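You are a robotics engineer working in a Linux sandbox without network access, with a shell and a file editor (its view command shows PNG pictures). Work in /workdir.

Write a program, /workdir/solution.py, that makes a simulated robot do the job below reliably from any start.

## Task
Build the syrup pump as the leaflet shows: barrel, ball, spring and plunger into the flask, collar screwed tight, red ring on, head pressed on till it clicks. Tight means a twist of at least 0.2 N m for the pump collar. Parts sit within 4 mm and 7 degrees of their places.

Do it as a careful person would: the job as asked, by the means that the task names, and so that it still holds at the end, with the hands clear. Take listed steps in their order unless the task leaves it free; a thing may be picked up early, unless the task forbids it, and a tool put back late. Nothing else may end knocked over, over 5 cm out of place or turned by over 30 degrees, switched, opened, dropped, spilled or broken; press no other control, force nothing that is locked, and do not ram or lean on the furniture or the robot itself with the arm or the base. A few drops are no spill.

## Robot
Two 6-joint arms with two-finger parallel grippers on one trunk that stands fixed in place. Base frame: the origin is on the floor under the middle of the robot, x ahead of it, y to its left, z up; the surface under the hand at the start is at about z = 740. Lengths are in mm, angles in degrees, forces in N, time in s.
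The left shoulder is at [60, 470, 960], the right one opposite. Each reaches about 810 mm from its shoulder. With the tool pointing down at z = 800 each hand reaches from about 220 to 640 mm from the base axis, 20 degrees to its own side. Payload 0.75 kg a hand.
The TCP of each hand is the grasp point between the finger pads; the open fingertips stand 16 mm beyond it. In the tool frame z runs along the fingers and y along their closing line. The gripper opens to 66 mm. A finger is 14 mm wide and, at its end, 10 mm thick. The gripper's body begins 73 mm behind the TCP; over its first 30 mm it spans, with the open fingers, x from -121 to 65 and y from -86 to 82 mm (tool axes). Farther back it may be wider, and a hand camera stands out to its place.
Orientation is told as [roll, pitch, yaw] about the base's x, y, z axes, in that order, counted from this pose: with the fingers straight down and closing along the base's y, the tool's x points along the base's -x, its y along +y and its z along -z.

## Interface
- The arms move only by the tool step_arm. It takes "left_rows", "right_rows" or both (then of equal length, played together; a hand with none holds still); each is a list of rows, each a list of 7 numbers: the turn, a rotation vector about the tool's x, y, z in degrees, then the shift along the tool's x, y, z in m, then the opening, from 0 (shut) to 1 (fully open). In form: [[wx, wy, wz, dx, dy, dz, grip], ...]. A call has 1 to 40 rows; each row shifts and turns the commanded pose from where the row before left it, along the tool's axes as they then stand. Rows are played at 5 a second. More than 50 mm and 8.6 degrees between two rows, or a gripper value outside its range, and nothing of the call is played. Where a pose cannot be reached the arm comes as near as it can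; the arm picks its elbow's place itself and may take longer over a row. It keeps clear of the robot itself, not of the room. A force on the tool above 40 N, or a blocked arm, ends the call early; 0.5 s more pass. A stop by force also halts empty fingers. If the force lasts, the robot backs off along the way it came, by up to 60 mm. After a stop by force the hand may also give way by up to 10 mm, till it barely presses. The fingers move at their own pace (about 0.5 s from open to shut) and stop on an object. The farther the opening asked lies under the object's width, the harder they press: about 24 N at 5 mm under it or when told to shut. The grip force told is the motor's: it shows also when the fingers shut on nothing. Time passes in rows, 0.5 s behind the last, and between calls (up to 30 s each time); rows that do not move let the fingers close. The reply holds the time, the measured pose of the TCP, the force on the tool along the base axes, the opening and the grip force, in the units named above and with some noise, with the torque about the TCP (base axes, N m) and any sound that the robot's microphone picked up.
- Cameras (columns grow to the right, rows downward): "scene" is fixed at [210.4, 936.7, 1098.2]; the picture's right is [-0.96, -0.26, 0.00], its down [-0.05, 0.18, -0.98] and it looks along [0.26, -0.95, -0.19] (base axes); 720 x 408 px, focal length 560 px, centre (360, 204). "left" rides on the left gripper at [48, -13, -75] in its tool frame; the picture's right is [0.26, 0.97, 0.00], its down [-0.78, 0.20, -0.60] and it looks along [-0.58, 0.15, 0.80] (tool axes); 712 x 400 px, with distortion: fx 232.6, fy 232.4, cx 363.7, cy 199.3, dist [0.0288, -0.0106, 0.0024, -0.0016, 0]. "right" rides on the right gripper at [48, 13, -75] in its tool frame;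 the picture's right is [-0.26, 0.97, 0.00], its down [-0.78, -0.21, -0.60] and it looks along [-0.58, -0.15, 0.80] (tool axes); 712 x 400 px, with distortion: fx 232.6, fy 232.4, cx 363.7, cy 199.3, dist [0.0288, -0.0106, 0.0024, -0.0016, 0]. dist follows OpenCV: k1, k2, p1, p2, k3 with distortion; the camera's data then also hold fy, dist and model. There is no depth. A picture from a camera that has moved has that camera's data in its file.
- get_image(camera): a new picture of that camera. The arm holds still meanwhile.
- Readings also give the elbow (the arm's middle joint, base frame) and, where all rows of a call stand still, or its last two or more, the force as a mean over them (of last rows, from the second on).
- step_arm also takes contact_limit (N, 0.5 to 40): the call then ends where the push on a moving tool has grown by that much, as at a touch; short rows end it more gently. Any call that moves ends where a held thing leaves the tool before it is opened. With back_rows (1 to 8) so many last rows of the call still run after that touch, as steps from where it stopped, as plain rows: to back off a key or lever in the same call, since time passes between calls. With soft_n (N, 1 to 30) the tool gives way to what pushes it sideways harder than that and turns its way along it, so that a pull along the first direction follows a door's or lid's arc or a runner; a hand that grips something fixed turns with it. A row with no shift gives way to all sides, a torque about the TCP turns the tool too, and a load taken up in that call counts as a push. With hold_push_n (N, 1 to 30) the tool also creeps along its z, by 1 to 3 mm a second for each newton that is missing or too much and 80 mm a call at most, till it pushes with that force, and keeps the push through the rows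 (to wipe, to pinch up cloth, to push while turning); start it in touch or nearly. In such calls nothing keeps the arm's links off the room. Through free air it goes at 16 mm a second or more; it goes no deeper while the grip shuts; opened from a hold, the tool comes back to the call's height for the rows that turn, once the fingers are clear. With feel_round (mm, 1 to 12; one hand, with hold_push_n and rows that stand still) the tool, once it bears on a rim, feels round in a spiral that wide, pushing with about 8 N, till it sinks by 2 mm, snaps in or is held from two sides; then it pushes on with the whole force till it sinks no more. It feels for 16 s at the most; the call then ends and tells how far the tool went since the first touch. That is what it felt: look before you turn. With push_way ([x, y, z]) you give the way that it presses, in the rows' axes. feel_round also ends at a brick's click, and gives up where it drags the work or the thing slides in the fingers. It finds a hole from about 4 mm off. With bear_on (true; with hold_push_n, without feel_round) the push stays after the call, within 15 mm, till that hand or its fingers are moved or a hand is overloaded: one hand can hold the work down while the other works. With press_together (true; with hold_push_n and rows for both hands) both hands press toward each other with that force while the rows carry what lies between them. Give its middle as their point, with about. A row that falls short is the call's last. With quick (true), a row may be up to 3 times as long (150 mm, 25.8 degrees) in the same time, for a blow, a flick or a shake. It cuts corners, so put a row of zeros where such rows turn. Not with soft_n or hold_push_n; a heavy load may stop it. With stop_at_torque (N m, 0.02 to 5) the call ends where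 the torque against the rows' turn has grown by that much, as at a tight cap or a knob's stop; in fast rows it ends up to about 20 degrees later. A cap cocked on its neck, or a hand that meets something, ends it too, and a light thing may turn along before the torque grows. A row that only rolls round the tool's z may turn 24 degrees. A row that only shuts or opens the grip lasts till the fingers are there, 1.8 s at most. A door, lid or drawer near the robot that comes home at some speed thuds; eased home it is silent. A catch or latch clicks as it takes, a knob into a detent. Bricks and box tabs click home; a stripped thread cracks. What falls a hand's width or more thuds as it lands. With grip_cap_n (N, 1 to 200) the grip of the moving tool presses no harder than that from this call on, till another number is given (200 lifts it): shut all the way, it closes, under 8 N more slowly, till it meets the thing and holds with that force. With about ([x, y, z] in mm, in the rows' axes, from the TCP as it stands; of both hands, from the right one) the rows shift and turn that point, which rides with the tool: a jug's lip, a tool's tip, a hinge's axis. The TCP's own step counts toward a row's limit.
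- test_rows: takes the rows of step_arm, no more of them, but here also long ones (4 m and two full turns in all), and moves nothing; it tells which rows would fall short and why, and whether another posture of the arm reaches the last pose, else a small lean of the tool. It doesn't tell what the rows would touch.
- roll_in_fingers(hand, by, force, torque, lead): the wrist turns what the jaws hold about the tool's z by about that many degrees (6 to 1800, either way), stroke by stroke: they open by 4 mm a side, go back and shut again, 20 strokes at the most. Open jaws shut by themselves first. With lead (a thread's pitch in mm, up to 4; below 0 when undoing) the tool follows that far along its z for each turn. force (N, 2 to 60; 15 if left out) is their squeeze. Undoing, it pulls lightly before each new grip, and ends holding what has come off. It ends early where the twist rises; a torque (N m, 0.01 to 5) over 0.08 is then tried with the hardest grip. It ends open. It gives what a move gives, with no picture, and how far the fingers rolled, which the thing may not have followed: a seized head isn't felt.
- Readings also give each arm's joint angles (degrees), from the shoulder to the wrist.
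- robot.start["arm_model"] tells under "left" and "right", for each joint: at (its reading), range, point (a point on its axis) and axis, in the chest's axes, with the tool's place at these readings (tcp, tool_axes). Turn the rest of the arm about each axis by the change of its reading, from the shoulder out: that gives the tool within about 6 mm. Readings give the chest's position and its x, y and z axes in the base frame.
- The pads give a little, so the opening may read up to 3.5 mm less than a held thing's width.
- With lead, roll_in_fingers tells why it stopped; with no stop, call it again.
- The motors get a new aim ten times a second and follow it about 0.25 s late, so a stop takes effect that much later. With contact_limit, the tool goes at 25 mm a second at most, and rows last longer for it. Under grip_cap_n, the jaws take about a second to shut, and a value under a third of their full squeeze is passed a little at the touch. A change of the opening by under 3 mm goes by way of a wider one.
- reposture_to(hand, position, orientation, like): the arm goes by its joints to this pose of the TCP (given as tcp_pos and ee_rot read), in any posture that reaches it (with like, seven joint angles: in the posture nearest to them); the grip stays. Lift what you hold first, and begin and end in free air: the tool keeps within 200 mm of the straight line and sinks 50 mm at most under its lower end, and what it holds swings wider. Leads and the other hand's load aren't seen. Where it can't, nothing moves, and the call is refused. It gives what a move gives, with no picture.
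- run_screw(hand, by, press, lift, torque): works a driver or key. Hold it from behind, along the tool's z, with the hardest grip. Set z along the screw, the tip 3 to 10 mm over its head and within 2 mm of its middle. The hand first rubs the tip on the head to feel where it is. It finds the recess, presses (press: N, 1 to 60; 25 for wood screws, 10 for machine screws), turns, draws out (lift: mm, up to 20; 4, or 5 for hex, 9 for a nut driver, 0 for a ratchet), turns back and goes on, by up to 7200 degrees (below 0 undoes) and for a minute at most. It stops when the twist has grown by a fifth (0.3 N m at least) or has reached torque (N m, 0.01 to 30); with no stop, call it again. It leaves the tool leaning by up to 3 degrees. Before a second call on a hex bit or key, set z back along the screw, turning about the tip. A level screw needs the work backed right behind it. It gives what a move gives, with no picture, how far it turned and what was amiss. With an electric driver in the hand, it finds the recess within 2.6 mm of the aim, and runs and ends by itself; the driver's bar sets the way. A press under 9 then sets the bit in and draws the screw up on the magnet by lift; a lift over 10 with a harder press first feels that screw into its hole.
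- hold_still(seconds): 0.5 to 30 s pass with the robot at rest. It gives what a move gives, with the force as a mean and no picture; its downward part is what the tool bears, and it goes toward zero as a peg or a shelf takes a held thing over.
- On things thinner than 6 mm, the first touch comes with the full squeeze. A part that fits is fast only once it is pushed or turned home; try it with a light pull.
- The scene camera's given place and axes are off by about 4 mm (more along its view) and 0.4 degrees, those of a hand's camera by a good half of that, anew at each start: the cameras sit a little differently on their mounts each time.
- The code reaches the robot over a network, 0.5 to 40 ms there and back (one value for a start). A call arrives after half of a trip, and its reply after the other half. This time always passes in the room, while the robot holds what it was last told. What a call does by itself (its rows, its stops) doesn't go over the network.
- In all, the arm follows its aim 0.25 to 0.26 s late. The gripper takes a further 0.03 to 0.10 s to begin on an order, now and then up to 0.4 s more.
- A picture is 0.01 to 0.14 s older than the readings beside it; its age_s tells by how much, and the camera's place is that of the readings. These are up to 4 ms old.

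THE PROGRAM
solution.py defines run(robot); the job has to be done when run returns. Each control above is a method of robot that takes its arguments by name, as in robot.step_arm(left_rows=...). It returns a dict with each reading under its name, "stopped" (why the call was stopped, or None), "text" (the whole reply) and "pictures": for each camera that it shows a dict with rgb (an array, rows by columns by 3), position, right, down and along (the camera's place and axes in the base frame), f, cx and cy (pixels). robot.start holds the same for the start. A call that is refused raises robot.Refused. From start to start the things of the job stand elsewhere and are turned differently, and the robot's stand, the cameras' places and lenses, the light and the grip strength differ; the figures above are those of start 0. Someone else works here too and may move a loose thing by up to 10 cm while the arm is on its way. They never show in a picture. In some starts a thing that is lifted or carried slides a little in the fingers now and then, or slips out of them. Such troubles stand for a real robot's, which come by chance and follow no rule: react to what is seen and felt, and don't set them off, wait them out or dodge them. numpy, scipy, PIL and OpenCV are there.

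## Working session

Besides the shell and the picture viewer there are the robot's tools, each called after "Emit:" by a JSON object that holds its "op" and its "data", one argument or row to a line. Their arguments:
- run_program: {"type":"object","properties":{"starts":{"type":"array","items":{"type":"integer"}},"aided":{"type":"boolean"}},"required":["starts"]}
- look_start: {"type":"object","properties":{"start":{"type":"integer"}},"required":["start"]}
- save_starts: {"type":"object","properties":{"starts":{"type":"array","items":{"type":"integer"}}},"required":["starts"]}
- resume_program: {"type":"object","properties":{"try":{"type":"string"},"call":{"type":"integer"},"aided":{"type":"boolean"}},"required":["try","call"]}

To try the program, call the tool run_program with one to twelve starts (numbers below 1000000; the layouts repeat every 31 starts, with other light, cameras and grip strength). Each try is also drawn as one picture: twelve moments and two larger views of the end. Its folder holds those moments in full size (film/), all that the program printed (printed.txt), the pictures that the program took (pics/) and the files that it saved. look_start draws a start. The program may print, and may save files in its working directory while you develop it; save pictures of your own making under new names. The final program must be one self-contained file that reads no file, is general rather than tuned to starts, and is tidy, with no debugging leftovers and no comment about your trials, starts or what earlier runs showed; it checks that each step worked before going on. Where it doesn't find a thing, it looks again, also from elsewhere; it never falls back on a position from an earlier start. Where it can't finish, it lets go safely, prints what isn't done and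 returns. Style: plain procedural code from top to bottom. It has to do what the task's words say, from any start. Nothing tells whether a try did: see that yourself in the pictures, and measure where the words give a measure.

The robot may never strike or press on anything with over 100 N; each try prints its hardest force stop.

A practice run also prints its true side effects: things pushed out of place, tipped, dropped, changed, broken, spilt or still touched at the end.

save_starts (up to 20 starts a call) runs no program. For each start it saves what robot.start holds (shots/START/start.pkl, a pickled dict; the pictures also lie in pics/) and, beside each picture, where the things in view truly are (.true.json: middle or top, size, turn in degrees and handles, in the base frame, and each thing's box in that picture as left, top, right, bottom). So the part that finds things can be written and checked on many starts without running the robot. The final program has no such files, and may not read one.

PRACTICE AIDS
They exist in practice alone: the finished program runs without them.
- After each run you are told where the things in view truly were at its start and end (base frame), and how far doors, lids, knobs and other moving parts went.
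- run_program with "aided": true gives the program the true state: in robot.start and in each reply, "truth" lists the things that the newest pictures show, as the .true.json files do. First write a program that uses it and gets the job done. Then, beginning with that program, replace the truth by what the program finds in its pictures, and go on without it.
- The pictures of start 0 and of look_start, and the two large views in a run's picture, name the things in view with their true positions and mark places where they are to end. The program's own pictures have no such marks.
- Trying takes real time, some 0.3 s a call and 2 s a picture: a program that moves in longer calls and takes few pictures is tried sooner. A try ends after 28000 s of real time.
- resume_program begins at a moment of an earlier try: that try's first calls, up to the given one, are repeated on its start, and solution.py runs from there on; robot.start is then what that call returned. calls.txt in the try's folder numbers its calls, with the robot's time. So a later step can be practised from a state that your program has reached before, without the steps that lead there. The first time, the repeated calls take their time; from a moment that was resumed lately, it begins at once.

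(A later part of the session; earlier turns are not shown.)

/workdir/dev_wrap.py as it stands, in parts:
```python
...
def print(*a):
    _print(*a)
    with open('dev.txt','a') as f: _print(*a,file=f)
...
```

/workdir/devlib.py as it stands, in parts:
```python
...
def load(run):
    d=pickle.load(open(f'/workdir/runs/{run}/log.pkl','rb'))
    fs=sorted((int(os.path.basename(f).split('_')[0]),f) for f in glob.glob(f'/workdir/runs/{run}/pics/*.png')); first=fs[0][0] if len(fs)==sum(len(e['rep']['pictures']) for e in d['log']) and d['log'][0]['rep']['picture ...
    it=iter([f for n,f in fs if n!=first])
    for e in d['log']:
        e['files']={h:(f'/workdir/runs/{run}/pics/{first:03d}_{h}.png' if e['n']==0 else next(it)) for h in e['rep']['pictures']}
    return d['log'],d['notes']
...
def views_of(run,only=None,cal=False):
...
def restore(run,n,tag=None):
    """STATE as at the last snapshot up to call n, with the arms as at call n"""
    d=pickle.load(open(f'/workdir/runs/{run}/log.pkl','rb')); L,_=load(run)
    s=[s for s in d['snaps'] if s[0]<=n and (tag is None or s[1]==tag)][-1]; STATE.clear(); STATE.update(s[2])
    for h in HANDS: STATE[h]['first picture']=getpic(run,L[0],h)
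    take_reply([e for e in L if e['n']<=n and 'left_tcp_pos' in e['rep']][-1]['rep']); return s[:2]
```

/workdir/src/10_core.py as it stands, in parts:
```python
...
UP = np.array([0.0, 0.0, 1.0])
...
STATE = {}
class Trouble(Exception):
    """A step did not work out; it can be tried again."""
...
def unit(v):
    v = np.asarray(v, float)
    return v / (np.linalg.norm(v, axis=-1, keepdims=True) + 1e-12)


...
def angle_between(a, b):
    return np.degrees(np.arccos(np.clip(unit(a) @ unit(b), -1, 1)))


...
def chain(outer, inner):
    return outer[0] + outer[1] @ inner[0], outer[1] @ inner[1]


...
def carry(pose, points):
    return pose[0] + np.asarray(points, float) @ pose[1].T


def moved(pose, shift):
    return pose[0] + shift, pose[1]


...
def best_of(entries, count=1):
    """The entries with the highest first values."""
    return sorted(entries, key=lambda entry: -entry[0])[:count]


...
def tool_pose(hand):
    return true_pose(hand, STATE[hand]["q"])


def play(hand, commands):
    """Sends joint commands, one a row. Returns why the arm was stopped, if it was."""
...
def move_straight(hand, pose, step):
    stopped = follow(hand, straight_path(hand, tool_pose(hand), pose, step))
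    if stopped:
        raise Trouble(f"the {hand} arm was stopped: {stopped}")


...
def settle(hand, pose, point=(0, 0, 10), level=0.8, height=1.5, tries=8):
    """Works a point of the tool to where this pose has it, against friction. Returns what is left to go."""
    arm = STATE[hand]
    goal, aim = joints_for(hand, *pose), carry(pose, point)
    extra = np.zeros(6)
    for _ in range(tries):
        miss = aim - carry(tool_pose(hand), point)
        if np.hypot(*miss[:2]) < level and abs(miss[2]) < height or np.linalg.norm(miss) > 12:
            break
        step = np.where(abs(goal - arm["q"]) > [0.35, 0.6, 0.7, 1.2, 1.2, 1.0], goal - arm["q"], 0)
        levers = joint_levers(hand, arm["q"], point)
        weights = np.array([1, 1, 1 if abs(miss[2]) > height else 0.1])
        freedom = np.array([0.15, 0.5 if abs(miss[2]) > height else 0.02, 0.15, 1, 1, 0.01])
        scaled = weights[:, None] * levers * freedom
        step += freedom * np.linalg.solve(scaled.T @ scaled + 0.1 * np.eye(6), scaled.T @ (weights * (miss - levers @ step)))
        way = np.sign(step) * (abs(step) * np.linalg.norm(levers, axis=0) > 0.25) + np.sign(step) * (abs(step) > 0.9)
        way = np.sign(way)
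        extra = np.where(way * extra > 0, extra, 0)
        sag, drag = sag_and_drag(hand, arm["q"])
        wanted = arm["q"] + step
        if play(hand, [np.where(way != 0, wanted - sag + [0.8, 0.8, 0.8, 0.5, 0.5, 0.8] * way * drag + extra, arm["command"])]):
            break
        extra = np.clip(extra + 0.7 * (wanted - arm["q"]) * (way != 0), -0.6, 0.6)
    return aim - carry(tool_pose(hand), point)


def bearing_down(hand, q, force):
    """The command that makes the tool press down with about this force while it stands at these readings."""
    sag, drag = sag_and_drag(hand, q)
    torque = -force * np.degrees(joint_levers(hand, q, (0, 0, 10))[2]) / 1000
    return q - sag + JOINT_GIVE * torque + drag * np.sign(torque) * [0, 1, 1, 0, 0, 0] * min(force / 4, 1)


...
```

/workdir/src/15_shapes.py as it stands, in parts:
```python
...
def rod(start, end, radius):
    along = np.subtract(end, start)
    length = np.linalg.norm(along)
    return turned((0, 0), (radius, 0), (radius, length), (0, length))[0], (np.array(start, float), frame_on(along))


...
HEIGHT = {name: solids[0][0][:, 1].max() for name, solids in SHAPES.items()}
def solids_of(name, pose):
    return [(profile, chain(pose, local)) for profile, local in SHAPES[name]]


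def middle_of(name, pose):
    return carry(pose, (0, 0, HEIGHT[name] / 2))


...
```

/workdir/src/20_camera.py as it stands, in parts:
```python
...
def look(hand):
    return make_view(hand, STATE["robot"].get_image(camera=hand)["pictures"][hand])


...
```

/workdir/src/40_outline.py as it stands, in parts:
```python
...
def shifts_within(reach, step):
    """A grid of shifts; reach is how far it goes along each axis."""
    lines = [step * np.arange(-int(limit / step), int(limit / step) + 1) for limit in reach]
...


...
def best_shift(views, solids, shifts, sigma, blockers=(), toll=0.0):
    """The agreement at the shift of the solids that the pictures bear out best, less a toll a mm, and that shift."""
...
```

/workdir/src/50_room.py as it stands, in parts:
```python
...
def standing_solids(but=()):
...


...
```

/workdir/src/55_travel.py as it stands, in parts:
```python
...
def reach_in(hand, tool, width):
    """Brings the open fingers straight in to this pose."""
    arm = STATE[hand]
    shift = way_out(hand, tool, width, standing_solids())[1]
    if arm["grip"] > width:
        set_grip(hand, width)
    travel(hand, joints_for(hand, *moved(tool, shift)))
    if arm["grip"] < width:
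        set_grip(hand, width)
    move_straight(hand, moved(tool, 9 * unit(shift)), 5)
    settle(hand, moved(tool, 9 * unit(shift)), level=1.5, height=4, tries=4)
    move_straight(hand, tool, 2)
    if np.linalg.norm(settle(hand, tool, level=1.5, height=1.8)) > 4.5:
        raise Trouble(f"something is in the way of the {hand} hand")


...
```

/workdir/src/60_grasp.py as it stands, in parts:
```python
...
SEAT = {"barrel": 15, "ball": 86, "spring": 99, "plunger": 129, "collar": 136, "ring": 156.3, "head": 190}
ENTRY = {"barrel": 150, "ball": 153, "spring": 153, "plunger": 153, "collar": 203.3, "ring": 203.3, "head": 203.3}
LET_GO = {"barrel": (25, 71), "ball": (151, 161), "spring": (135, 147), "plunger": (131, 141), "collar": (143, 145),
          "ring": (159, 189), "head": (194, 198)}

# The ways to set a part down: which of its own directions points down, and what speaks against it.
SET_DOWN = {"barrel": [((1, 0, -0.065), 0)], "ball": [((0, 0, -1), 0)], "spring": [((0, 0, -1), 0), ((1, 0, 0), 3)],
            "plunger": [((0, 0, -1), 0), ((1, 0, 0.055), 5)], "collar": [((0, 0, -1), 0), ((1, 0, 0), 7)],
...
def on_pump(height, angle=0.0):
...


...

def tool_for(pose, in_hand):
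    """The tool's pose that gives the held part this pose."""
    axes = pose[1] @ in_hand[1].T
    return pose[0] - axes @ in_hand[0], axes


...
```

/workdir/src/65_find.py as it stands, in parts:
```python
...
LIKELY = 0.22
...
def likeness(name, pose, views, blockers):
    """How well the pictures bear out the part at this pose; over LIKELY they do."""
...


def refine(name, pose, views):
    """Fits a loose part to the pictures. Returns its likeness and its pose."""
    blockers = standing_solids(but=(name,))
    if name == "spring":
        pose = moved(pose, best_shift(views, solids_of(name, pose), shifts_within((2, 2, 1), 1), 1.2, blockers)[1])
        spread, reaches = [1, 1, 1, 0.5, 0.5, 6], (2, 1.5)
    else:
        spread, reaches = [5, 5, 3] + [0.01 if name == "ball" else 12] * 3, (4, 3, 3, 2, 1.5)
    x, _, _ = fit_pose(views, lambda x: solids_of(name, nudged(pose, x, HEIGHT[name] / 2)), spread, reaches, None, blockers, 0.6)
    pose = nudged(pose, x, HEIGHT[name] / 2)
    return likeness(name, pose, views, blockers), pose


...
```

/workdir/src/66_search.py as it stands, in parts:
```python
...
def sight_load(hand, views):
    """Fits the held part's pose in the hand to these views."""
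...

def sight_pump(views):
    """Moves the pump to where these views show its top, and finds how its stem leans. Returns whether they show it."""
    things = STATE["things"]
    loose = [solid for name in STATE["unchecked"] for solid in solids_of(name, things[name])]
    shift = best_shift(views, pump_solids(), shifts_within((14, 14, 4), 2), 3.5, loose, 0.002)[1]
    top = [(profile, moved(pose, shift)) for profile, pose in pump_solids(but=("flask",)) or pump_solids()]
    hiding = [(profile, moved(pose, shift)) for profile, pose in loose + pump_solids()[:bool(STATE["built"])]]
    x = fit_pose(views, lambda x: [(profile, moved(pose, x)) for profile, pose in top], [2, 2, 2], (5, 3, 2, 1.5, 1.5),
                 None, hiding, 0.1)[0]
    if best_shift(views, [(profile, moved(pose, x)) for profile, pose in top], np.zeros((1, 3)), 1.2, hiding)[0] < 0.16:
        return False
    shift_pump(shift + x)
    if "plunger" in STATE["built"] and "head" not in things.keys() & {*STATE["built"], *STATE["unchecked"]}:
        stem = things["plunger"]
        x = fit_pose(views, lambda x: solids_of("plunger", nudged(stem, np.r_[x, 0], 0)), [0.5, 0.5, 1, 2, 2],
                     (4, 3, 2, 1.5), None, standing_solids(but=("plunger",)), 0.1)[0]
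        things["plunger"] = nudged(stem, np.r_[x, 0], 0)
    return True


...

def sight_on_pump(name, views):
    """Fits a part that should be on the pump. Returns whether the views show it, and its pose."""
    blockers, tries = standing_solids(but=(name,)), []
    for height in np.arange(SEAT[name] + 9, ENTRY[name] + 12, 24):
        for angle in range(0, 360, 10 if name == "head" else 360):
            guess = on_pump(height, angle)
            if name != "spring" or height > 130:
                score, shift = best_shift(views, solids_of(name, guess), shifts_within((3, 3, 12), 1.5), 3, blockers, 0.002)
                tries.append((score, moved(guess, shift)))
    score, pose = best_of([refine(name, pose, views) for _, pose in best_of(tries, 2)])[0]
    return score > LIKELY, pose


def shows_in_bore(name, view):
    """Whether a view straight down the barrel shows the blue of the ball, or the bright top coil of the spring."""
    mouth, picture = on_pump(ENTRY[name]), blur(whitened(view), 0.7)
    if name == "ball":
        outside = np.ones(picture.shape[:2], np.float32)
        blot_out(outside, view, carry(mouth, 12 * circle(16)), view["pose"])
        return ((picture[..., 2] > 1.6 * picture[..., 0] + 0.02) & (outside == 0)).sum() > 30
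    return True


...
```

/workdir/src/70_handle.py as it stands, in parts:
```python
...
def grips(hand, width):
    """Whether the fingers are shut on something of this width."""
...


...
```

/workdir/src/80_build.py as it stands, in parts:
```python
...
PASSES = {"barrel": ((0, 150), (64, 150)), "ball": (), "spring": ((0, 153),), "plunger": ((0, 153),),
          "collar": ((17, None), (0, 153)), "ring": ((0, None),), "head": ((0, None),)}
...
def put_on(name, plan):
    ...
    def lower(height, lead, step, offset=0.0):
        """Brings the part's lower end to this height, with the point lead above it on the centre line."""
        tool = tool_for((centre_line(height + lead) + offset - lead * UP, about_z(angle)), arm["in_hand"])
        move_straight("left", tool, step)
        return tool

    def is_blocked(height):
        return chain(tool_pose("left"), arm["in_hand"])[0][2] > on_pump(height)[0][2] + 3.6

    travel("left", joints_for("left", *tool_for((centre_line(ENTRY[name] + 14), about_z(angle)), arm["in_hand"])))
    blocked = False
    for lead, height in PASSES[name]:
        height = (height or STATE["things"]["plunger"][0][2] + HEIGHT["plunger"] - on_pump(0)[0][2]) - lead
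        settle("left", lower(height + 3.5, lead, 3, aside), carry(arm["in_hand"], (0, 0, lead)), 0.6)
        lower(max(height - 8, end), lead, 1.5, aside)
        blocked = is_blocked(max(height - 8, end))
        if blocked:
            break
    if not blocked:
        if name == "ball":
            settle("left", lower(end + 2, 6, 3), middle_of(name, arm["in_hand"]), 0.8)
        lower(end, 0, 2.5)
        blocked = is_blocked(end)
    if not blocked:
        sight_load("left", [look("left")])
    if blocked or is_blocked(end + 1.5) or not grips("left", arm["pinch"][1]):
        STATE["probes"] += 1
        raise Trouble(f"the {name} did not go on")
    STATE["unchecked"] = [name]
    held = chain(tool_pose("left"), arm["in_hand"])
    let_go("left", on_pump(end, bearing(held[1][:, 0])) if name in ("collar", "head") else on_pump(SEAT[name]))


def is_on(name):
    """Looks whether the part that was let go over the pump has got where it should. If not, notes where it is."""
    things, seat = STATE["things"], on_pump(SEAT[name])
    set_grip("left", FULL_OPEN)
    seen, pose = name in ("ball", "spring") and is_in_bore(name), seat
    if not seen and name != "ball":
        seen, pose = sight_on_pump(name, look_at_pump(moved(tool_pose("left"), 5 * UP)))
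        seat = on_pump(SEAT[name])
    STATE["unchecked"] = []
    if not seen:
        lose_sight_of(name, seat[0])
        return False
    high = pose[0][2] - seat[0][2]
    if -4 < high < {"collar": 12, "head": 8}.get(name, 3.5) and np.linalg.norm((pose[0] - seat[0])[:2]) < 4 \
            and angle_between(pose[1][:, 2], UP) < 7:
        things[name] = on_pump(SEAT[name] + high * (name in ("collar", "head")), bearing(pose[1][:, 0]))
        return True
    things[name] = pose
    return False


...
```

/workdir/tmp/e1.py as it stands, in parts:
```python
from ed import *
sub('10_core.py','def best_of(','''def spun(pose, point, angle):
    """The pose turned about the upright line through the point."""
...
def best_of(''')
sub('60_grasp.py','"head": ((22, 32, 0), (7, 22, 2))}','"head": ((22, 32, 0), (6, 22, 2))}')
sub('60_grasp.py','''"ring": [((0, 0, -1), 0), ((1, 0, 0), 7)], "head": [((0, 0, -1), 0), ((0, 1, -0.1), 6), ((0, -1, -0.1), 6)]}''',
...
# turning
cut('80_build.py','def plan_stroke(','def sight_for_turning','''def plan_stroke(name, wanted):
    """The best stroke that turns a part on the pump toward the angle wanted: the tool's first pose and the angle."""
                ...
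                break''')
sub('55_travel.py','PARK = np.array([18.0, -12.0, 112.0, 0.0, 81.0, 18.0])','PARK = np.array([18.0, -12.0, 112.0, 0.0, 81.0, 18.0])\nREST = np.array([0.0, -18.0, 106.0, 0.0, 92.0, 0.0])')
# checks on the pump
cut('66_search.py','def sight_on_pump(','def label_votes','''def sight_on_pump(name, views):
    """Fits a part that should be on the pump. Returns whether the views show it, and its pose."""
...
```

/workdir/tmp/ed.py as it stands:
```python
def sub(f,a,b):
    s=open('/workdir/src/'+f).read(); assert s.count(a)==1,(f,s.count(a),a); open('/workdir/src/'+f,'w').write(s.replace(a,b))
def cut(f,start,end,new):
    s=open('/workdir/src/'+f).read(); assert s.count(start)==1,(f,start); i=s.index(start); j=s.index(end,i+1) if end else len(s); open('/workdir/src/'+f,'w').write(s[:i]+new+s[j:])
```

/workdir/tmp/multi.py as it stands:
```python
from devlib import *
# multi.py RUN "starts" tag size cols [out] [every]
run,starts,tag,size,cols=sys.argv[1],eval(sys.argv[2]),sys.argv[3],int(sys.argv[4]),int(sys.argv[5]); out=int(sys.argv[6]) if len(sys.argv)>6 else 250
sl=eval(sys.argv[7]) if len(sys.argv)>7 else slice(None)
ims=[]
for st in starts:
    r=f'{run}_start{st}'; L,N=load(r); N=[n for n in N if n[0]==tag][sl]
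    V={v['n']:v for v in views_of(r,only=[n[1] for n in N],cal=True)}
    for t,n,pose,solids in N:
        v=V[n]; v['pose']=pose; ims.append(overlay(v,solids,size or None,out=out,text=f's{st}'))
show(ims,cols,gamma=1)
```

```bash
cd /workdir/tmp; cat > e.py <<'E'
from ed import *
sub('10_core.py','''    extra = np.zeros(6)
    for _ in range(tries):
        miss = aim - carry(tool_pose(hand), point)
        if np.hypot(*miss[:2]) < level and abs(miss[2]) < height or np.linalg.norm(miss) > 12:
            break
''','''    extra, highs = np.zeros(6), []
    for _ in range(tries):
        miss = aim - carry(tool_pose(hand), point)
        highs.append(-miss[2])
        if np.hypot(*miss[:2]) < level and abs(miss[2]) < height or np.linalg.norm(miss) > 12:
            break
        rests_on_something = len(highs) > 3 and highs[-1] > height and abs(highs[-4] - highs[-1]) < 0.4
        if rests_on_something:
            play(hand, [bearing_down(hand, arm["q"], 0)])
            break
''')
sub('55_travel.py','''    settle(hand, moved(tool, 9 * unit(shift)), level=1.5, height=4, tries=4)
    move_straight(hand, tool, 2)
    if np.linalg.norm(settle(hand, tool, level=1.5, height=1.8)) > 4.5:
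        raise Trouble(f"something is in the way of the {hand} hand")
''','''    if settle(hand, moved(tool, 9 * unit(shift)), level=1.5, height=4, tries=4)[2] > -6:
        move_straight(hand, tool, 2)
        if np.linalg.norm(settle(hand, tool, level=1.5, height=1.8)) < 4.5:
            return
    raise Trouble(f"something is in the way of the {hand} hand")
''')
sub('80_build.py','''    def is_blocked(height):
        return chain(tool_pose("left"), arm["in_hand"])[0][2] > on_pump(height)[0][2] + 3.6
''','''    def is_above(height):
        return chain(tool_pose("left"), arm["in_hand"])[0][2] > on_pump(max(height, LET_GO[name][1] + 3))[0][2]

    def gets_past(height, lead):
        """Lines the part up over a narrow pass and takes it through, at a second push if need be."""
        settle("left", lower(height + 3.5, lead, 3, aside), carry(arm["in_hand"], (0, 0, lead)), 0.6)
        for more in (0, 3):
            lower(max(height - 8, end) - more, lead, 1.5, aside)
            if not is_above(height - 4.4):
                return True
        return False
''')
cut('80_build.py','    blocked = False\n','        STATE["probes"] += 1','''    stem_top = STATE["things"]["plunger"][0][2] + HEIGHT["plunger"] - on_pump(0)[0][2] if "plunger" in STATE["built"] else 0
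    passed = all(gets_past((height or stem_top) - lead, lead) for lead, height in PASSES[name])
    if passed:
        if name == "ball":
            settle("left", lower(end + 2, 6, 3), middle_of(name, arm["in_hand"]), 0.8)
        lower(end, 0, 2.5)
        sight_load("left", [look("left")])
    if not passed or is_above(end + 5) or not grips("left", arm["pinch"][1]):
''')
E
python3 e.py; cd ..; cat > tmp/rep.py <<'E'
from devlib import *
def cases(run,tag):
    """(views, call) groups of the notes with this tag"""
    L,N=load(run); groups=[]; last=None
    for k,(t,n,pose,solids) in enumerate(N):
        if t==tag:
            if last is not None and last==k-1 and N[k-1][3] is solids: groups[-1].append((n,pose,solids))
            else: groups.append([(n,pose,solids)])
            last=k
    for g in groups:
        V={v['n']:v for v in views_of(run,only=[n for n,_,_ in g],cal=True)}; views=[]
        for n,pose,solids in g: V[n]['pose']=pose; views.append(V[n])
        yield views,max(n for n,_,_ in g),g[0][2],L
def true_at(L,n,name):
    for e in L[:n+1][::-1]:
        for t in e['rep'].get('truth') or []:
            if t['name'].split()[-1]==name: return t
S28=(1,2,3,4,5,6,7,8,9,10,11,13)
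E
cat > tmp/t.py <<'E'
import sys; sys.path.insert(0,'/workdir/tmp')
from rep import *
for st in S28:
    run=f'028_start{st}'
    for views,n,solids,L in cases(run,'on plunger'):
        restore(run,n,'pump'); ok=sight_pump(views); seen,pose=sight_on_pump('plunger',views)
        print(st,n,ok,seen,pose[0]-STATE['things']['flask'][0],'was',solids[0][1][0]-STATE['things']['flask'][0],'%.2f'%likeness('plunger',pose,views,standing_solids(but=('plunger',))))
E
./py tmp/t.py
```

```text
1 301 True True [ -0.45   0.48 138.72] was [ -0.45   0.48 138.72] 0.35
1 334 True True [ -0.5    0.36 131.02] was [ -0.5    0.36 131.02] 0.38
2 180 True True [ -0.2    0.53 136.5 ] was [ -0.2    0.53 136.5 ] 0.28
2 214 True True [ -0.65  -0.16 130.13] was [ -0.65  -0.16 130.13] 0.42
3 252 True True [ -0.28  -0.17 129.71] was [ -0.28  -0.17 129.71] 0.48
4 322 True True [ -0.02  -0.45 130.26] was [ -0.02  -0.45 130.26] 0.39
5 212 True True [ -0.14   0.49 135.62] was [ -0.14   0.49 135.62] 0.27
5 242 True True [  0.13  -0.18 129.94] was [  0.13  -0.18 129.94] 0.39
6 216 True True [ -0.44   0.81 141.14] was [ -0.44   0.81 141.14] 0.27
6 273 True True [ -0.12  -0.35 130.1 ] was [ -0.12  -0.35 130.1 ] 0.41
7 291 True True [ -0.58   0.15 138.31] was [ -0.58   0.15 138.31] 0.27
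7 322 True True [ -0.2   -0.01 129.48] was [ -0.2   -0.01 129.48] 0.35
8 202 True True [  0.46  -0.17 128.89] was [  0.46  -0.17 128.89] 0.38
9 287 True True [ -0.62   0.65 129.93] was [ -0.62   0.65 129.93] 0.39
11 284 True True [ -0.21   0.27 130.33] was [ -0.21   0.27 130.33] 0.47
13 187 True True [  0.23   0.58 137.84] was [  0.23   0.58 137.84] 0.26
13 221 True True [ -0.01   0.23 140.42] was [ -0.01   0.23 140.42] 0.36
13 252 True True [ -0.71  -0.33 142.26] was [ -0.71  -0.33 142.26] 0.29
13 282 True True [  0.33  -0.03 141.53] was [  0.33  -0.03 141.53] 0.39
13 312 True True [  0.29  -0.53 129.5 ] was [  0.29  -0.53 129.5 ] 0.41
```

```bash
cd /workdir/tmp; cat > e.py <<'E'
from ed import *
sub('66_search.py','''def sight_pump(views):''','''def in_front_of(name):
    """What may hide a part; of the pump, also the dark inside of the barrel."""
    bore = [rod(on_pump(90)[0], on_pump(151)[0], 9)] if "barrel" in STATE["built"] else []
    return standing_solids(but=(name,)) + bore


def sight_pump(views):''')
sub('66_search.py','None, standing_solids(but=("plunger",)), 0.1)[0]','None, in_front_of("plunger"), 0.1)[0]')
sub('66_search.py','blockers, tries = standing_solids(but=(name,)), []','blockers, tries = in_front_of(name), []')
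s=open('/workdir/src/66_search.py').read()
i=s.index('def in_front_of'); j=s.index('def sight_pump')
fn=s[i:j]; open('/workdir/src/66_search.py','w').write(s[:i]+s[j:])
sub('60_grasp.py','def tool_for(',fn+'def tool_for(')
sub('65_find.py','''    blockers = standing_solids(but=(name,))
    if name == "spring":''','''    blockers = in_front_of(name)
    if name == "spring":''')
E
python3 e.py; cd ..; sed -i "s/standing_solids(but=('plunger',))/in_front_of('plunger')/" tmp/t.py; ./py tmp/t.py; ./py tmp/multi.py 028 "[1,2,5,6,7,13]" "on plunger" 150 6 250 "slice(0,2)"
```

```text
1 301 True True [ -0.79   0.62 128.47] was [ -0.45   0.48 138.72] 0.37
1 334 True True [ -0.22   0.37 130.46] was [ -0.5    0.36 131.02] 0.37
2 180 True True [  0.52   0.21 128.98] was [ -0.2    0.53 136.5 ] 0.37
2 214 True True [ -0.51   0.01 129.62] was [ -0.65  -0.16 130.13] 0.39
3 252 True True [ -0.03  -0.62 129.35] was [ -0.28  -0.17 129.71] 0.45
4 322 True True [ -0.25  -0.42 129.25] was [ -0.02  -0.45 130.26] 0.35
5 212 True True [  0.15   0.14 129.51] was [ -0.14   0.49 135.62] 0.37
5 242 True True [  0.28  -0.45 129.58] was [  0.13  -0.18 129.94] 0.35
6 216 True True [  0.21   0.68 128.94] was [ -0.44   0.81 141.14] 0.29
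6 273 True True [ -0.11  -0.11 129.64] was [ -0.12  -0.35 130.1 ] 0.38
7 291 True True [  0.    -0.08 129.56] was [ -0.58   0.15 138.31] 0.34
7 322 True True [  0.04   0.06 129.27] was [ -0.2   -0.01 129.48] 0.31
8 202 True True [  0.59  -0.12 128.8 ] was [  0.46  -0.17 128.89] 0.39
9 287 True True [ -0.81   0.58 129.5 ] was [ -0.62   0.65 129.93] 0.39
11 284 True True [ -0.38   0.33 129.83] was [ -0.21   0.27 130.33] 0.46
13 187 True True [  0.65   0.4  129.06] was [  0.23   0.58 137.84] 0.33
13 221 True True [ -0.2    0.28 148.8 ] was [ -0.01   0.23 140.42] 0.33
13 252 True True [ -1.62  -0.78 129.85] was [ -0.71  -0.33 142.26] 0.34
13 282 True True [ -0.15  -0.07 140.47] was [  0.33  -0.03 141.53] 0.34
13 312 True True [  0.59  -0.76 129.36] was [  0.29  -0.53 129.5 ] 0.37
```

View /workdir/tmp/a.png

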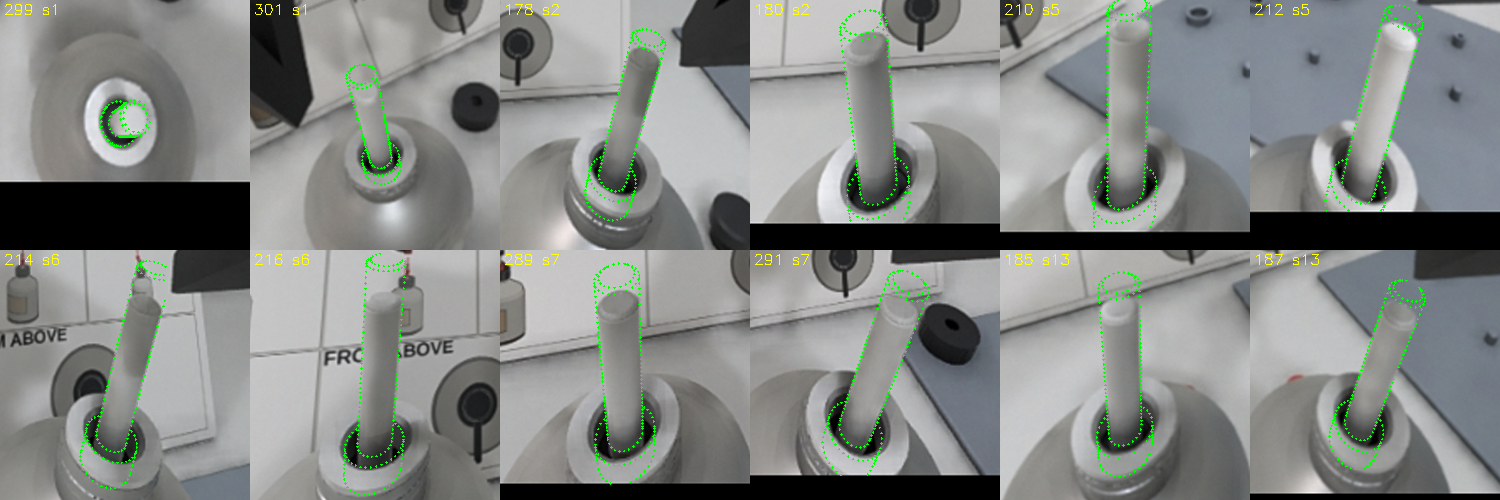

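```bash
cd /workdir/tmp; cat > e.py <<'E'
from ed import *
cut('66_search.py','def sight_on_pump(','def shows_in_bore','''def sight_on_pump(name, views):
    """Fits a part that should be on the pump. Returns whether the views show it, and its pose."""
    def fits(heights, reach):
        tries = []
        for guess in [on_pump(height, angle) for height in heights for angle in range(0, 360, 10 if name == "head" else 360)]:
            score, shift = best_shift(views, solids_of(name, guess), shifts_within(reach, 1.5), 3, in_front_of(name), 0.002)
            tries.append((score, moved(guess, shift)))
        return [refine(name, pose, views) for _, pose in best_of(tries, 2)]

    higher = np.arange(135 if name == "spring" else SEAT[name] + 9, ENTRY[name] + 12, 24)
    seated = [] if name == "spring" else fits([SEAT[name], SEAT[name] + UNFASTENED.get(name, 1)], (3, 3, 2))
    score, pose = best_of([(1.2 * score, pose) for score, pose in seated] + fits(higher, (3, 3, 12)))[0]
    return score > 1.1 * LIKELY, pose


''')
sub('60_grasp.py','''
# The ways to set a part down''','''UNFASTENED = {"collar": 8, "head": 6}

# The ways to set a part down''')
sub('80_build.py','''-4 < high < {"collar": 12, "head": 8}.get(name, 3.5) and''','''-4 < high < UNFASTENED.get(name, 0) + 3.5 and''')
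sub('80_build.py','''high * (name in ("collar", "head"))''','''high * (name in UNFASTENED)''')
sub('80_build.py','''if name in ("collar", "head") else on_pump(SEAT[name]))''','''if name in UNFASTENED else on_pump(SEAT[name]))''')
E
python3 e.py; cd ..; cat > tmp/t.py <<'E'
import sys,time; sys.path.insert(0,'/workdir/tmp')
from rep import *
for name in sys.argv[1:]:
  for st in S28:
    run=f'028_start{st}'
    for views,n,solids,L in cases(run,'on '+name):
        restore(run,n,'pump'); ok=sight_pump(views); t0=time.time(); seen,pose=sight_on_pump(name,views); t,f=true_at(L,n,name),true_at(L,n,'flask')
        low=t['centre'][2]-740-HEIGHT[name]/2; d=pose[0]-STATE['things']['flask'][0]
        print(name,st,n,ok,seen,d,'err %.1f'%(d[2]-low),'was %.1f'%((solids[0][1][0]-STATE['things']['flask'][0])[2]-low),'%.2f'%likeness(name,pose,views,in_front_of(name)),'tilt %.1f'%angle_between(pose[1][:,2],UP),'%.1fs'%(time.time()-t0),'<<<<'*int(abs(d[2]-low)>2))
E
(./py tmp/t.py plunger barrel ring > tmp/o1.txt &  ./py tmp/t.py collar head > tmp/o2.txt; wait); cat tmp/o1.txt tmp/o2.txt
```

```text
plunger 1 301 True True [ -0.72   0.6  128.17] err -0.8 was 9.7 0.37 tilt 0.2 0.3s 
plunger 1 334 True True [ -0.15   0.23 130.37] err 1.4 was 2.0 0.37 tilt 0.2 0.3s 
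plunger 2 180 True True [  0.32   0.39 128.52] err -0.5 was 7.5 0.36 tilt 1.2 0.3s 
plunger 2 214 True True [ -0.51   0.01 129.62] err 0.6 was 1.1 0.39 tilt 3.0 0.3s 
plunger 3 252 True True [ -0.01  -0.55 129.27] err 0.3 was 0.7 0.45 tilt 0.1 0.3s 
plunger 4 322 True True [ -0.36  -0.41 128.86] err -0.1 was 1.3 0.35 tilt 0.5 0.3s 
plunger 5 212 True True [  0.17   0.09 129.45] err 0.4 was 6.6 0.37 tilt 0.8 0.4s 
plunger 5 242 True True [  0.41  -0.63 129.29] err 0.3 was 0.9 0.36 tilt 0.8 0.3s 
plunger 6 216 True True [  0.11   0.72 128.98] err -0.0 was 12.1 0.29 tilt 0.4 0.4s 
plunger 6 273 True True [ -0.07  -0.16 129.58] err 0.6 was 1.1 0.39 tilt 0.5 0.5s 
plunger 7 291 True True [  0.05  -0.04 129.51] err 0.5 was 9.3 0.34 tilt 0.5 0.5s 
plunger 7 322 True True [  0.01   0.06 129.03] err 0.0 was 0.5 0.31 tilt 0.4 0.3s 
plunger 8 202 True True [  0.68  -0.16 128.57] err -0.4 was -0.1 0.38 tilt 1.4 0.4s 
plunger 9 287 True True [ -0.81   0.58 129.5 ] err 0.5 was 0.9 0.39 tilt 0.5 0.4s 
plunger 11 284 True True [ -0.36   0.23 129.43] err 0.4 was 1.3 0.46 tilt 2.8 0.4s 
plunger 13 187 True True [  0.67   0.41 129.14] err 0.1 was 8.8 0.34 tilt 1.1 0.3s 
plunger 13 221 True True [  0.25   0.61 128.95] err -0.0 was 11.4 0.36 tilt 0.7 0.4s 
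plunger 13 252 True True [ -1.58  -0.63 129.92] err 0.9 was 13.3 0.34 tilt 2.0 0.5s 
plunger 13 282 True True [  0.47   0.62 128.26] err -0.7 was 12.5 0.34 tilt 1.1 0.3s 
plunger 13 312 True True [  0.3   -0.95 128.23] err -0.8 was 0.5 0.37 tilt 0.3 0.3s 
barrel 1 118 True True [ 0.05 -0.86 14.76] err -0.2 was -0.2 0.59 tilt 0.6 0.4s 
barrel 2 88 True True [ 0.81  1.84 15.92] err 0.9 was 0.8 0.61 tilt 0.7 0.5s 
barrel 3 112 True True [-0.9   1.89 15.58] err 0.6 was 0.5 0.55 tilt 1.0 0.5s 
barrel 4 154 True True [-1.02 -0.53 16.  ] err 1.0 was 1.0 0.61 tilt 0.4 0.5s 
barrel 5 87 True True [-0.53  0.15 15.12] err 0.1 was 0.2 0.60 tilt 0.1 0.4s 
barrel 6 90 True True [-0.83  2.24 15.96] err 1.0 was 1.0 0.56 tilt 0.7 0.6s 
barrel 7 140 True True [ 1.63 -0.74 15.51] err 0.5 was 0.5 0.58 tilt 1.0 0.4s 
barrel 8 112 True True [ 0.62  0.57 15.89] err 0.9 was 0.8 0.59 tilt 0.2 0.4s 
barrel 9 117 True True [-1.33  0.28 15.54] err 0.5 was 0.5 0.59 tilt 0.9 0.6s 
barrel 11 104 True True [-0.29  2.11 14.53] err -0.5 was -0.5 0.52 tilt 0.7 0.5s 
barrel 13 91 True True [-0.57 -0.38 14.29] err -0.7 was -0.7 0.51 tilt 0.4 0.4s 
ring 1 531 True True [ -1.97   1.14 158.96] err 2.5 was 3.1 0.56 tilt 0.4 0.3s <<<<
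ring 2 433 True True [  1.55   1.29 157.08] err 0.6 was 1.2 0.58 tilt 1.1 0.3s 
ring 3 441 True True [ -1.61   0.51 157.17] err 0.7 was 0.7 0.52 tilt 0.8 0.3s 
ring 4 537 True True [ -1.11   0.72 157.63] err 1.1 was 1.3 0.54 tilt 1.3 0.4s 
ring 5 461 True True [  0.24   1.21 156.82] err 0.3 was 1.0 0.57 tilt 1.4 0.4s 
ring 6 504 True True [ -0.89   0.35 157.7 ] err 1.2 was 1.6 0.59 tilt 1.0 0.3s 
ring 7 517 True True [ -0.8    0.25 156.57] err 0.1 was 0.1 0.54 tilt 1.2 0.3s 
ring 8 428 True True [  0.65  -0.2  156.77] err 0.3 was 0.5 0.54 tilt 2.3 0.3s 
ring 9 510 True True [ -0.2   -0.43 156.96] err 0.5 was 0.8 0.58 tilt 3.2 0.3s 
ring 11 488 True True [ -0.46   0.33 157.72] err 1.2 was 1.3 0.56 tilt 1.6 0.3s 
ring 13 533 True True [ -0.07   0.36 156.79] err 0.3 was 0.5 0.58 tilt 5.1 0.4s 
collar 1 375 True True [  0.76  -0.14 144.32] err -0.7 was -0.7 0.56 tilt 0.6 0.3s 
collar 1 380 True True [  0.67  -0.35 144.32] err -0.7 was -0.7 0.57 tilt 0.6 0.3s 
collar 1 426 True True [  0.44  -0.42 140.9 ] err -0.1 was -0.2 0.57 tilt 0.6 0.3s 
collar 1 472 True True [  0.16   0.4  138.14] err 0.1 was 0.1 0.58 tilt 0.3 0.4s 
collar 1 497 True True [ -0.25   0.47 137.57] err 1.6 was 1.5 0.58 tilt 1.1 0.3s 
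collar 2 280 True True [  0.8   -0.2  144.39] err -0.6 was -0.4 0.52 tilt 0.6 0.4s 
collar 2 285 True True [  0.65   0.04 143.96] err -1.0 was -1.0 0.52 tilt 0.2 0.3s 
collar 2 331 True True [  0.67  -0.   140.59] err -0.4 was -0.3 0.53 tilt 0.3 0.4s 
collar 2 377 True True [  0.79   0.12 137.22] err -0.8 was -0.7 0.52 tilt 0.2 0.5s 
collar 2 403 True True [  0.63  -0.09 135.85] err -0.2 was -0.2 0.50 tilt 0.7 0.5s 
collar 3 287 True True [  0.27   0.31 145.05] err 1.0 was 1.1 0.49 tilt 0.2 0.4s 
collar 3 292 True True [ -0.06   0.42 144.56] err 0.6 was 0.6 0.56 tilt 0.2 0.4s 
collar 3 338 True True [ -0.04   0.45 141.17] err 0.2 was 0.2 0.53 tilt 0.2 0.4s 
collar 3 384 True True [  0.1    0.44 138.  ] err 0.0 was 0.0 0.53 tilt 0.2 0.3s 
collar 3 409 True True [ -0.31   0.49 136.8 ] err 0.8 was 0.7 0.52 tilt 0.4 0.3s 
collar 4 377 True True [  0.18   0.71 144.99] err 1.0 was 1.2 0.54 tilt 0.4 0.3s 
collar 4 382 True True [ -0.07   0.74 144.18] err 0.2 was 0.2 0.57 tilt 0.2 0.3s 
collar 4 430 True True [ -0.17   0.81 140.57] err -0.4 was -0.4 0.57 tilt 0.6 0.4s 
collar 4 478 True True [  0.04   0.72 137.27] err -0.7 was -0.7 0.56 tilt 0.2 0.4s 
collar 4 505 True True [  0.08   0.66 136.03] err 0.0 was 0.0 0.55 tilt 0.3 0.4s 
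collar 5 300 True True [  0.56  -0.73 143.93] err -0.1 was -0.1 0.55 tilt 0.8 0.3s 
collar 5 305 True True [ -0.38  -0.33 143.23] err -0.8 was -0.8 0.60 tilt 1.3 0.4s 
collar 5 352 True True [ -0.62   0.03 139.74] err -1.3 was -1.3 0.60 tilt 1.2 0.4s 
collar 5 399 True True [ -0.31  -0.17 136.48] err -0.5 was -0.7 0.58 tilt 1.0 0.4s 
collar 5 423 True True [ -0.46   0.14 135.31] err -0.7 was -0.7 0.59 tilt 1.1 0.3s 
collar 6 336 True True [ -0.1    0.01 143.93] err -0.1 was -0.0 0.56 tilt 0.2 0.3s 
collar 6 341 True True [ -0.44   0.38 143.94] err -0.1 was -0.0 0.61 tilt 0.5 0.4s 
collar 6 388 True True [ -0.82   1.08 139.94] err -1.1 was -1.1 0.60 tilt 1.1 0.3s 
collar 6 435 True True [ -0.55   0.8  137.46] err 0.5 was 0.4 0.59 tilt 0.5 0.3s 
collar 6 462 True True [ -0.6    0.7  136.39] err 0.4 was 0.2 0.59 tilt 0.8 0.4s 
collar 7 360 True True [  0.27  -0.29 143.44] err -1.6 was -1.6 0.51 tilt 0.3 0.3s 
collar 7 365 True True [ -0.61  -0.06 144.05] err -0.9 was -1.0 0.57 tilt 0.8 0.4s 
collar 7 412 True True [ -0.22   0.03 140.66] err -0.3 was -0.3 0.56 tilt 0.6 0.4s 
collar 7 458 True True [ -0.66  -0.27 137.19] err -0.8 was -0.9 0.55 tilt 0.8 0.4s 
collar 7 483 True True [  0.91   0.21 136.05] err 0.0 was 0.0 0.58 tilt 0.6 0.4s 
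collar 8 267 True True [  1.08  -0.75 144.54] err 0.5 was 0.6 0.52 tilt 0.3 0.5s 
collar 8 273 True True [  0.77  -0.67 143.95] err -0.1 was -0.1 0.54 tilt 0.5 0.3s 
collar 8 320 True True [  0.76  -0.55 140.49] err -0.5 was -0.5 0.55 tilt 1.2 0.4s 
collar 8 367 True True [  0.98  -0.74 137.52] err 0.5 was 0.4 0.55 tilt 0.2 0.3s 
collar 8 397 True True [  0.68  -0.93 136.21] err 0.2 was 0.2 0.54 tilt 0.9 0.4s 
collar 9 348 True True [  0.42  -0.46 144.45] err -0.5 was -0.5 0.57 tilt 0.1 0.3s 
collar 9 353 True True [ -0.15  -0.66 144.09] err -0.9 was -0.9 0.55 tilt 0.7 0.3s 
collar 9 401 True True [ -0.28  -0.77 140.87] err -0.1 was -0.1 0.53 tilt 0.6 0.3s 
collar 9 447 True True [ -0.1   -0.65 137.28] err -0.7 was -0.6 0.54 tilt 0.7 0.3s 
collar 9 479 True True [  0.13  -0.83 135.69] err -0.3 was -0.3 0.51 tilt 0.2 0.3s 
collar 11 326 True True [  0.14  -0.07 143.72] err -1.3 was -1.3 0.58 tilt 0.3 0.3s 
collar 11 331 True True [ -0.88   0.19 144.03] err -1.0 was -0.7 0.58 tilt 0.3 0.3s 
collar 11 378 True True [ -0.88   0.14 140.51] err -0.5 was -0.5 0.58 tilt 0.5 0.3s 
collar 11 425 True True [ -0.64   0.06 137.29] err 0.3 was 0.2 0.58 tilt 0.4 0.3s 
collar 11 451 True True [ -0.76  -0.16 136.64] err 0.6 was 0.7 0.56 tilt 0.3 0.3s 
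collar 13 377 True True [  0.29   0.11 143.24] err -0.8 was -0.8 0.53 tilt 1.0 0.3s 
collar 13 383 True True [ -0.33   0.53 143.46] err -0.5 was -0.5 0.55 tilt 0.1 0.3s 
collar 13 429 True True [ -0.32   0.55 139.98] err -1.0 was -1.0 0.55 tilt 0.1 0.3s 
collar 13 475 True True [ -0.52   0.6  136.58] err -1.4 was -1.4 0.52 tilt 1.0 0.3s 
collar 13 501 True True [ -0.3    0.38 135.57] err -0.4 was -0.4 0.56 tilt 0.2 0.3s 
head 1 601 True True [  0.34   0.19 195.9 ] err 0.4 was 0.4 0.49 tilt 0.8 1.2s 
head 1 612 True True [  0.2   -0.03 195.84] err 0.3 was 0.3 0.53 tilt 1.3 1.2s 
head 1 627 True True [ -0.63   0.47 191.04] err 0.5 was 0.5 0.54 tilt 0.4 1.5s 
head 2 463 True True [  2.35   1.43 194.82] err -2.7 was -2.6 0.52 tilt 0.7 1.3s <<<<
head 2 476 True True [  2.45   1.38 194.59] err -2.9 was -2.9 0.47 tilt 0.8 1.3s <<<<
head 2 492 True True [  2.42   1.25 188.35] err -1.2 was -1.4 0.51 tilt 1.1 1.7s 
head 3 492 True True [  0.55  -1.07 195.84] err -1.7 was -1.7 0.38 tilt 1.9 1.4s 
head 3 502 True True [ -0.35  -0.72 195.95] err -1.6 was -1.4 0.52 tilt 1.5 1.5s 
head 4 585 True True [  1.32  -1.65 194.78] err -2.7 was -2.7 0.43 tilt 0.9 1.2s <<<<
head 4 595 True True [ -0.83  -0.53 196.43] err -1.1 was -1.0 0.45 tilt 1.1 1.2s 
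head 4 614 True True [ -0.22  -0.31 189.12] err -1.4 was -1.4 0.46 tilt 0.4 1.1s 
head 5 514 True True [  1.64  -0.65 193.8 ] err -2.7 was -2.7 0.49 tilt 0.5 1.8s <<<<
head 5 525 True True [  1.36  -0.61 194.53] err -2.0 was -2.0 0.51 tilt 0.4 1.9s 
head 5 542 True True [  0.11   0.78 188.43] err -2.1 was -2.0 0.45 tilt 1.3 1.6s <<<<
head 7 548 True True [  1.31  -0.19 195.07] err -0.4 was -0.4 0.53 tilt 1.3 1.3s 
head 7 563 True True [  1.88  -0.1  194.26] err -1.2 was -1.2 0.47 tilt 1.3 1.7s 
head 7 578 True True [  1.14   0.4  188.05] err -1.4 was -1.6 0.46 tilt 1.7 1.7s 
head 8 458 True True [  2.    -1.55 194.89] err -1.6 was -1.6 0.47 tilt 0.1 2.0s 
head 9 563 True True [  0.2    0.53 194.39] err -1.1 was -1.1 0.48 tilt 1.7 1.8s 
head 11 566 True True [ -2.24   1.21 196.13] err -0.4 was -0.4 0.47 tilt 1.6 1.8s 
head 11 585 True True [ -1.82   0.89 197.6 ] err 1.1 was 1.2 0.58 tilt 2.4 1.7s 
head 11 598 True True [ -2.98   0.68 196.82] err 0.3 was 0.3 0.47 tilt 1.4 1.4s 
head 11 614 True True [ -0.82  -0.1  189.64] err -0.9 was -0.9 0.48 tilt 1.1 1.4s 
head 13 587 True True [ -0.28   0.19 194.69] err -0.8 was -0.8 0.51 tilt 0.6 1.5s 
head 13 601 True True [ -0.17  -0.49 194.73] err -0.8 was -0.7 0.51 tilt 0.3 1.6s 
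head 13 618 True True [  0.06  -0.21 187.64] err -1.9 was -1.9 0.47 tilt 1.5 1.7s 
```

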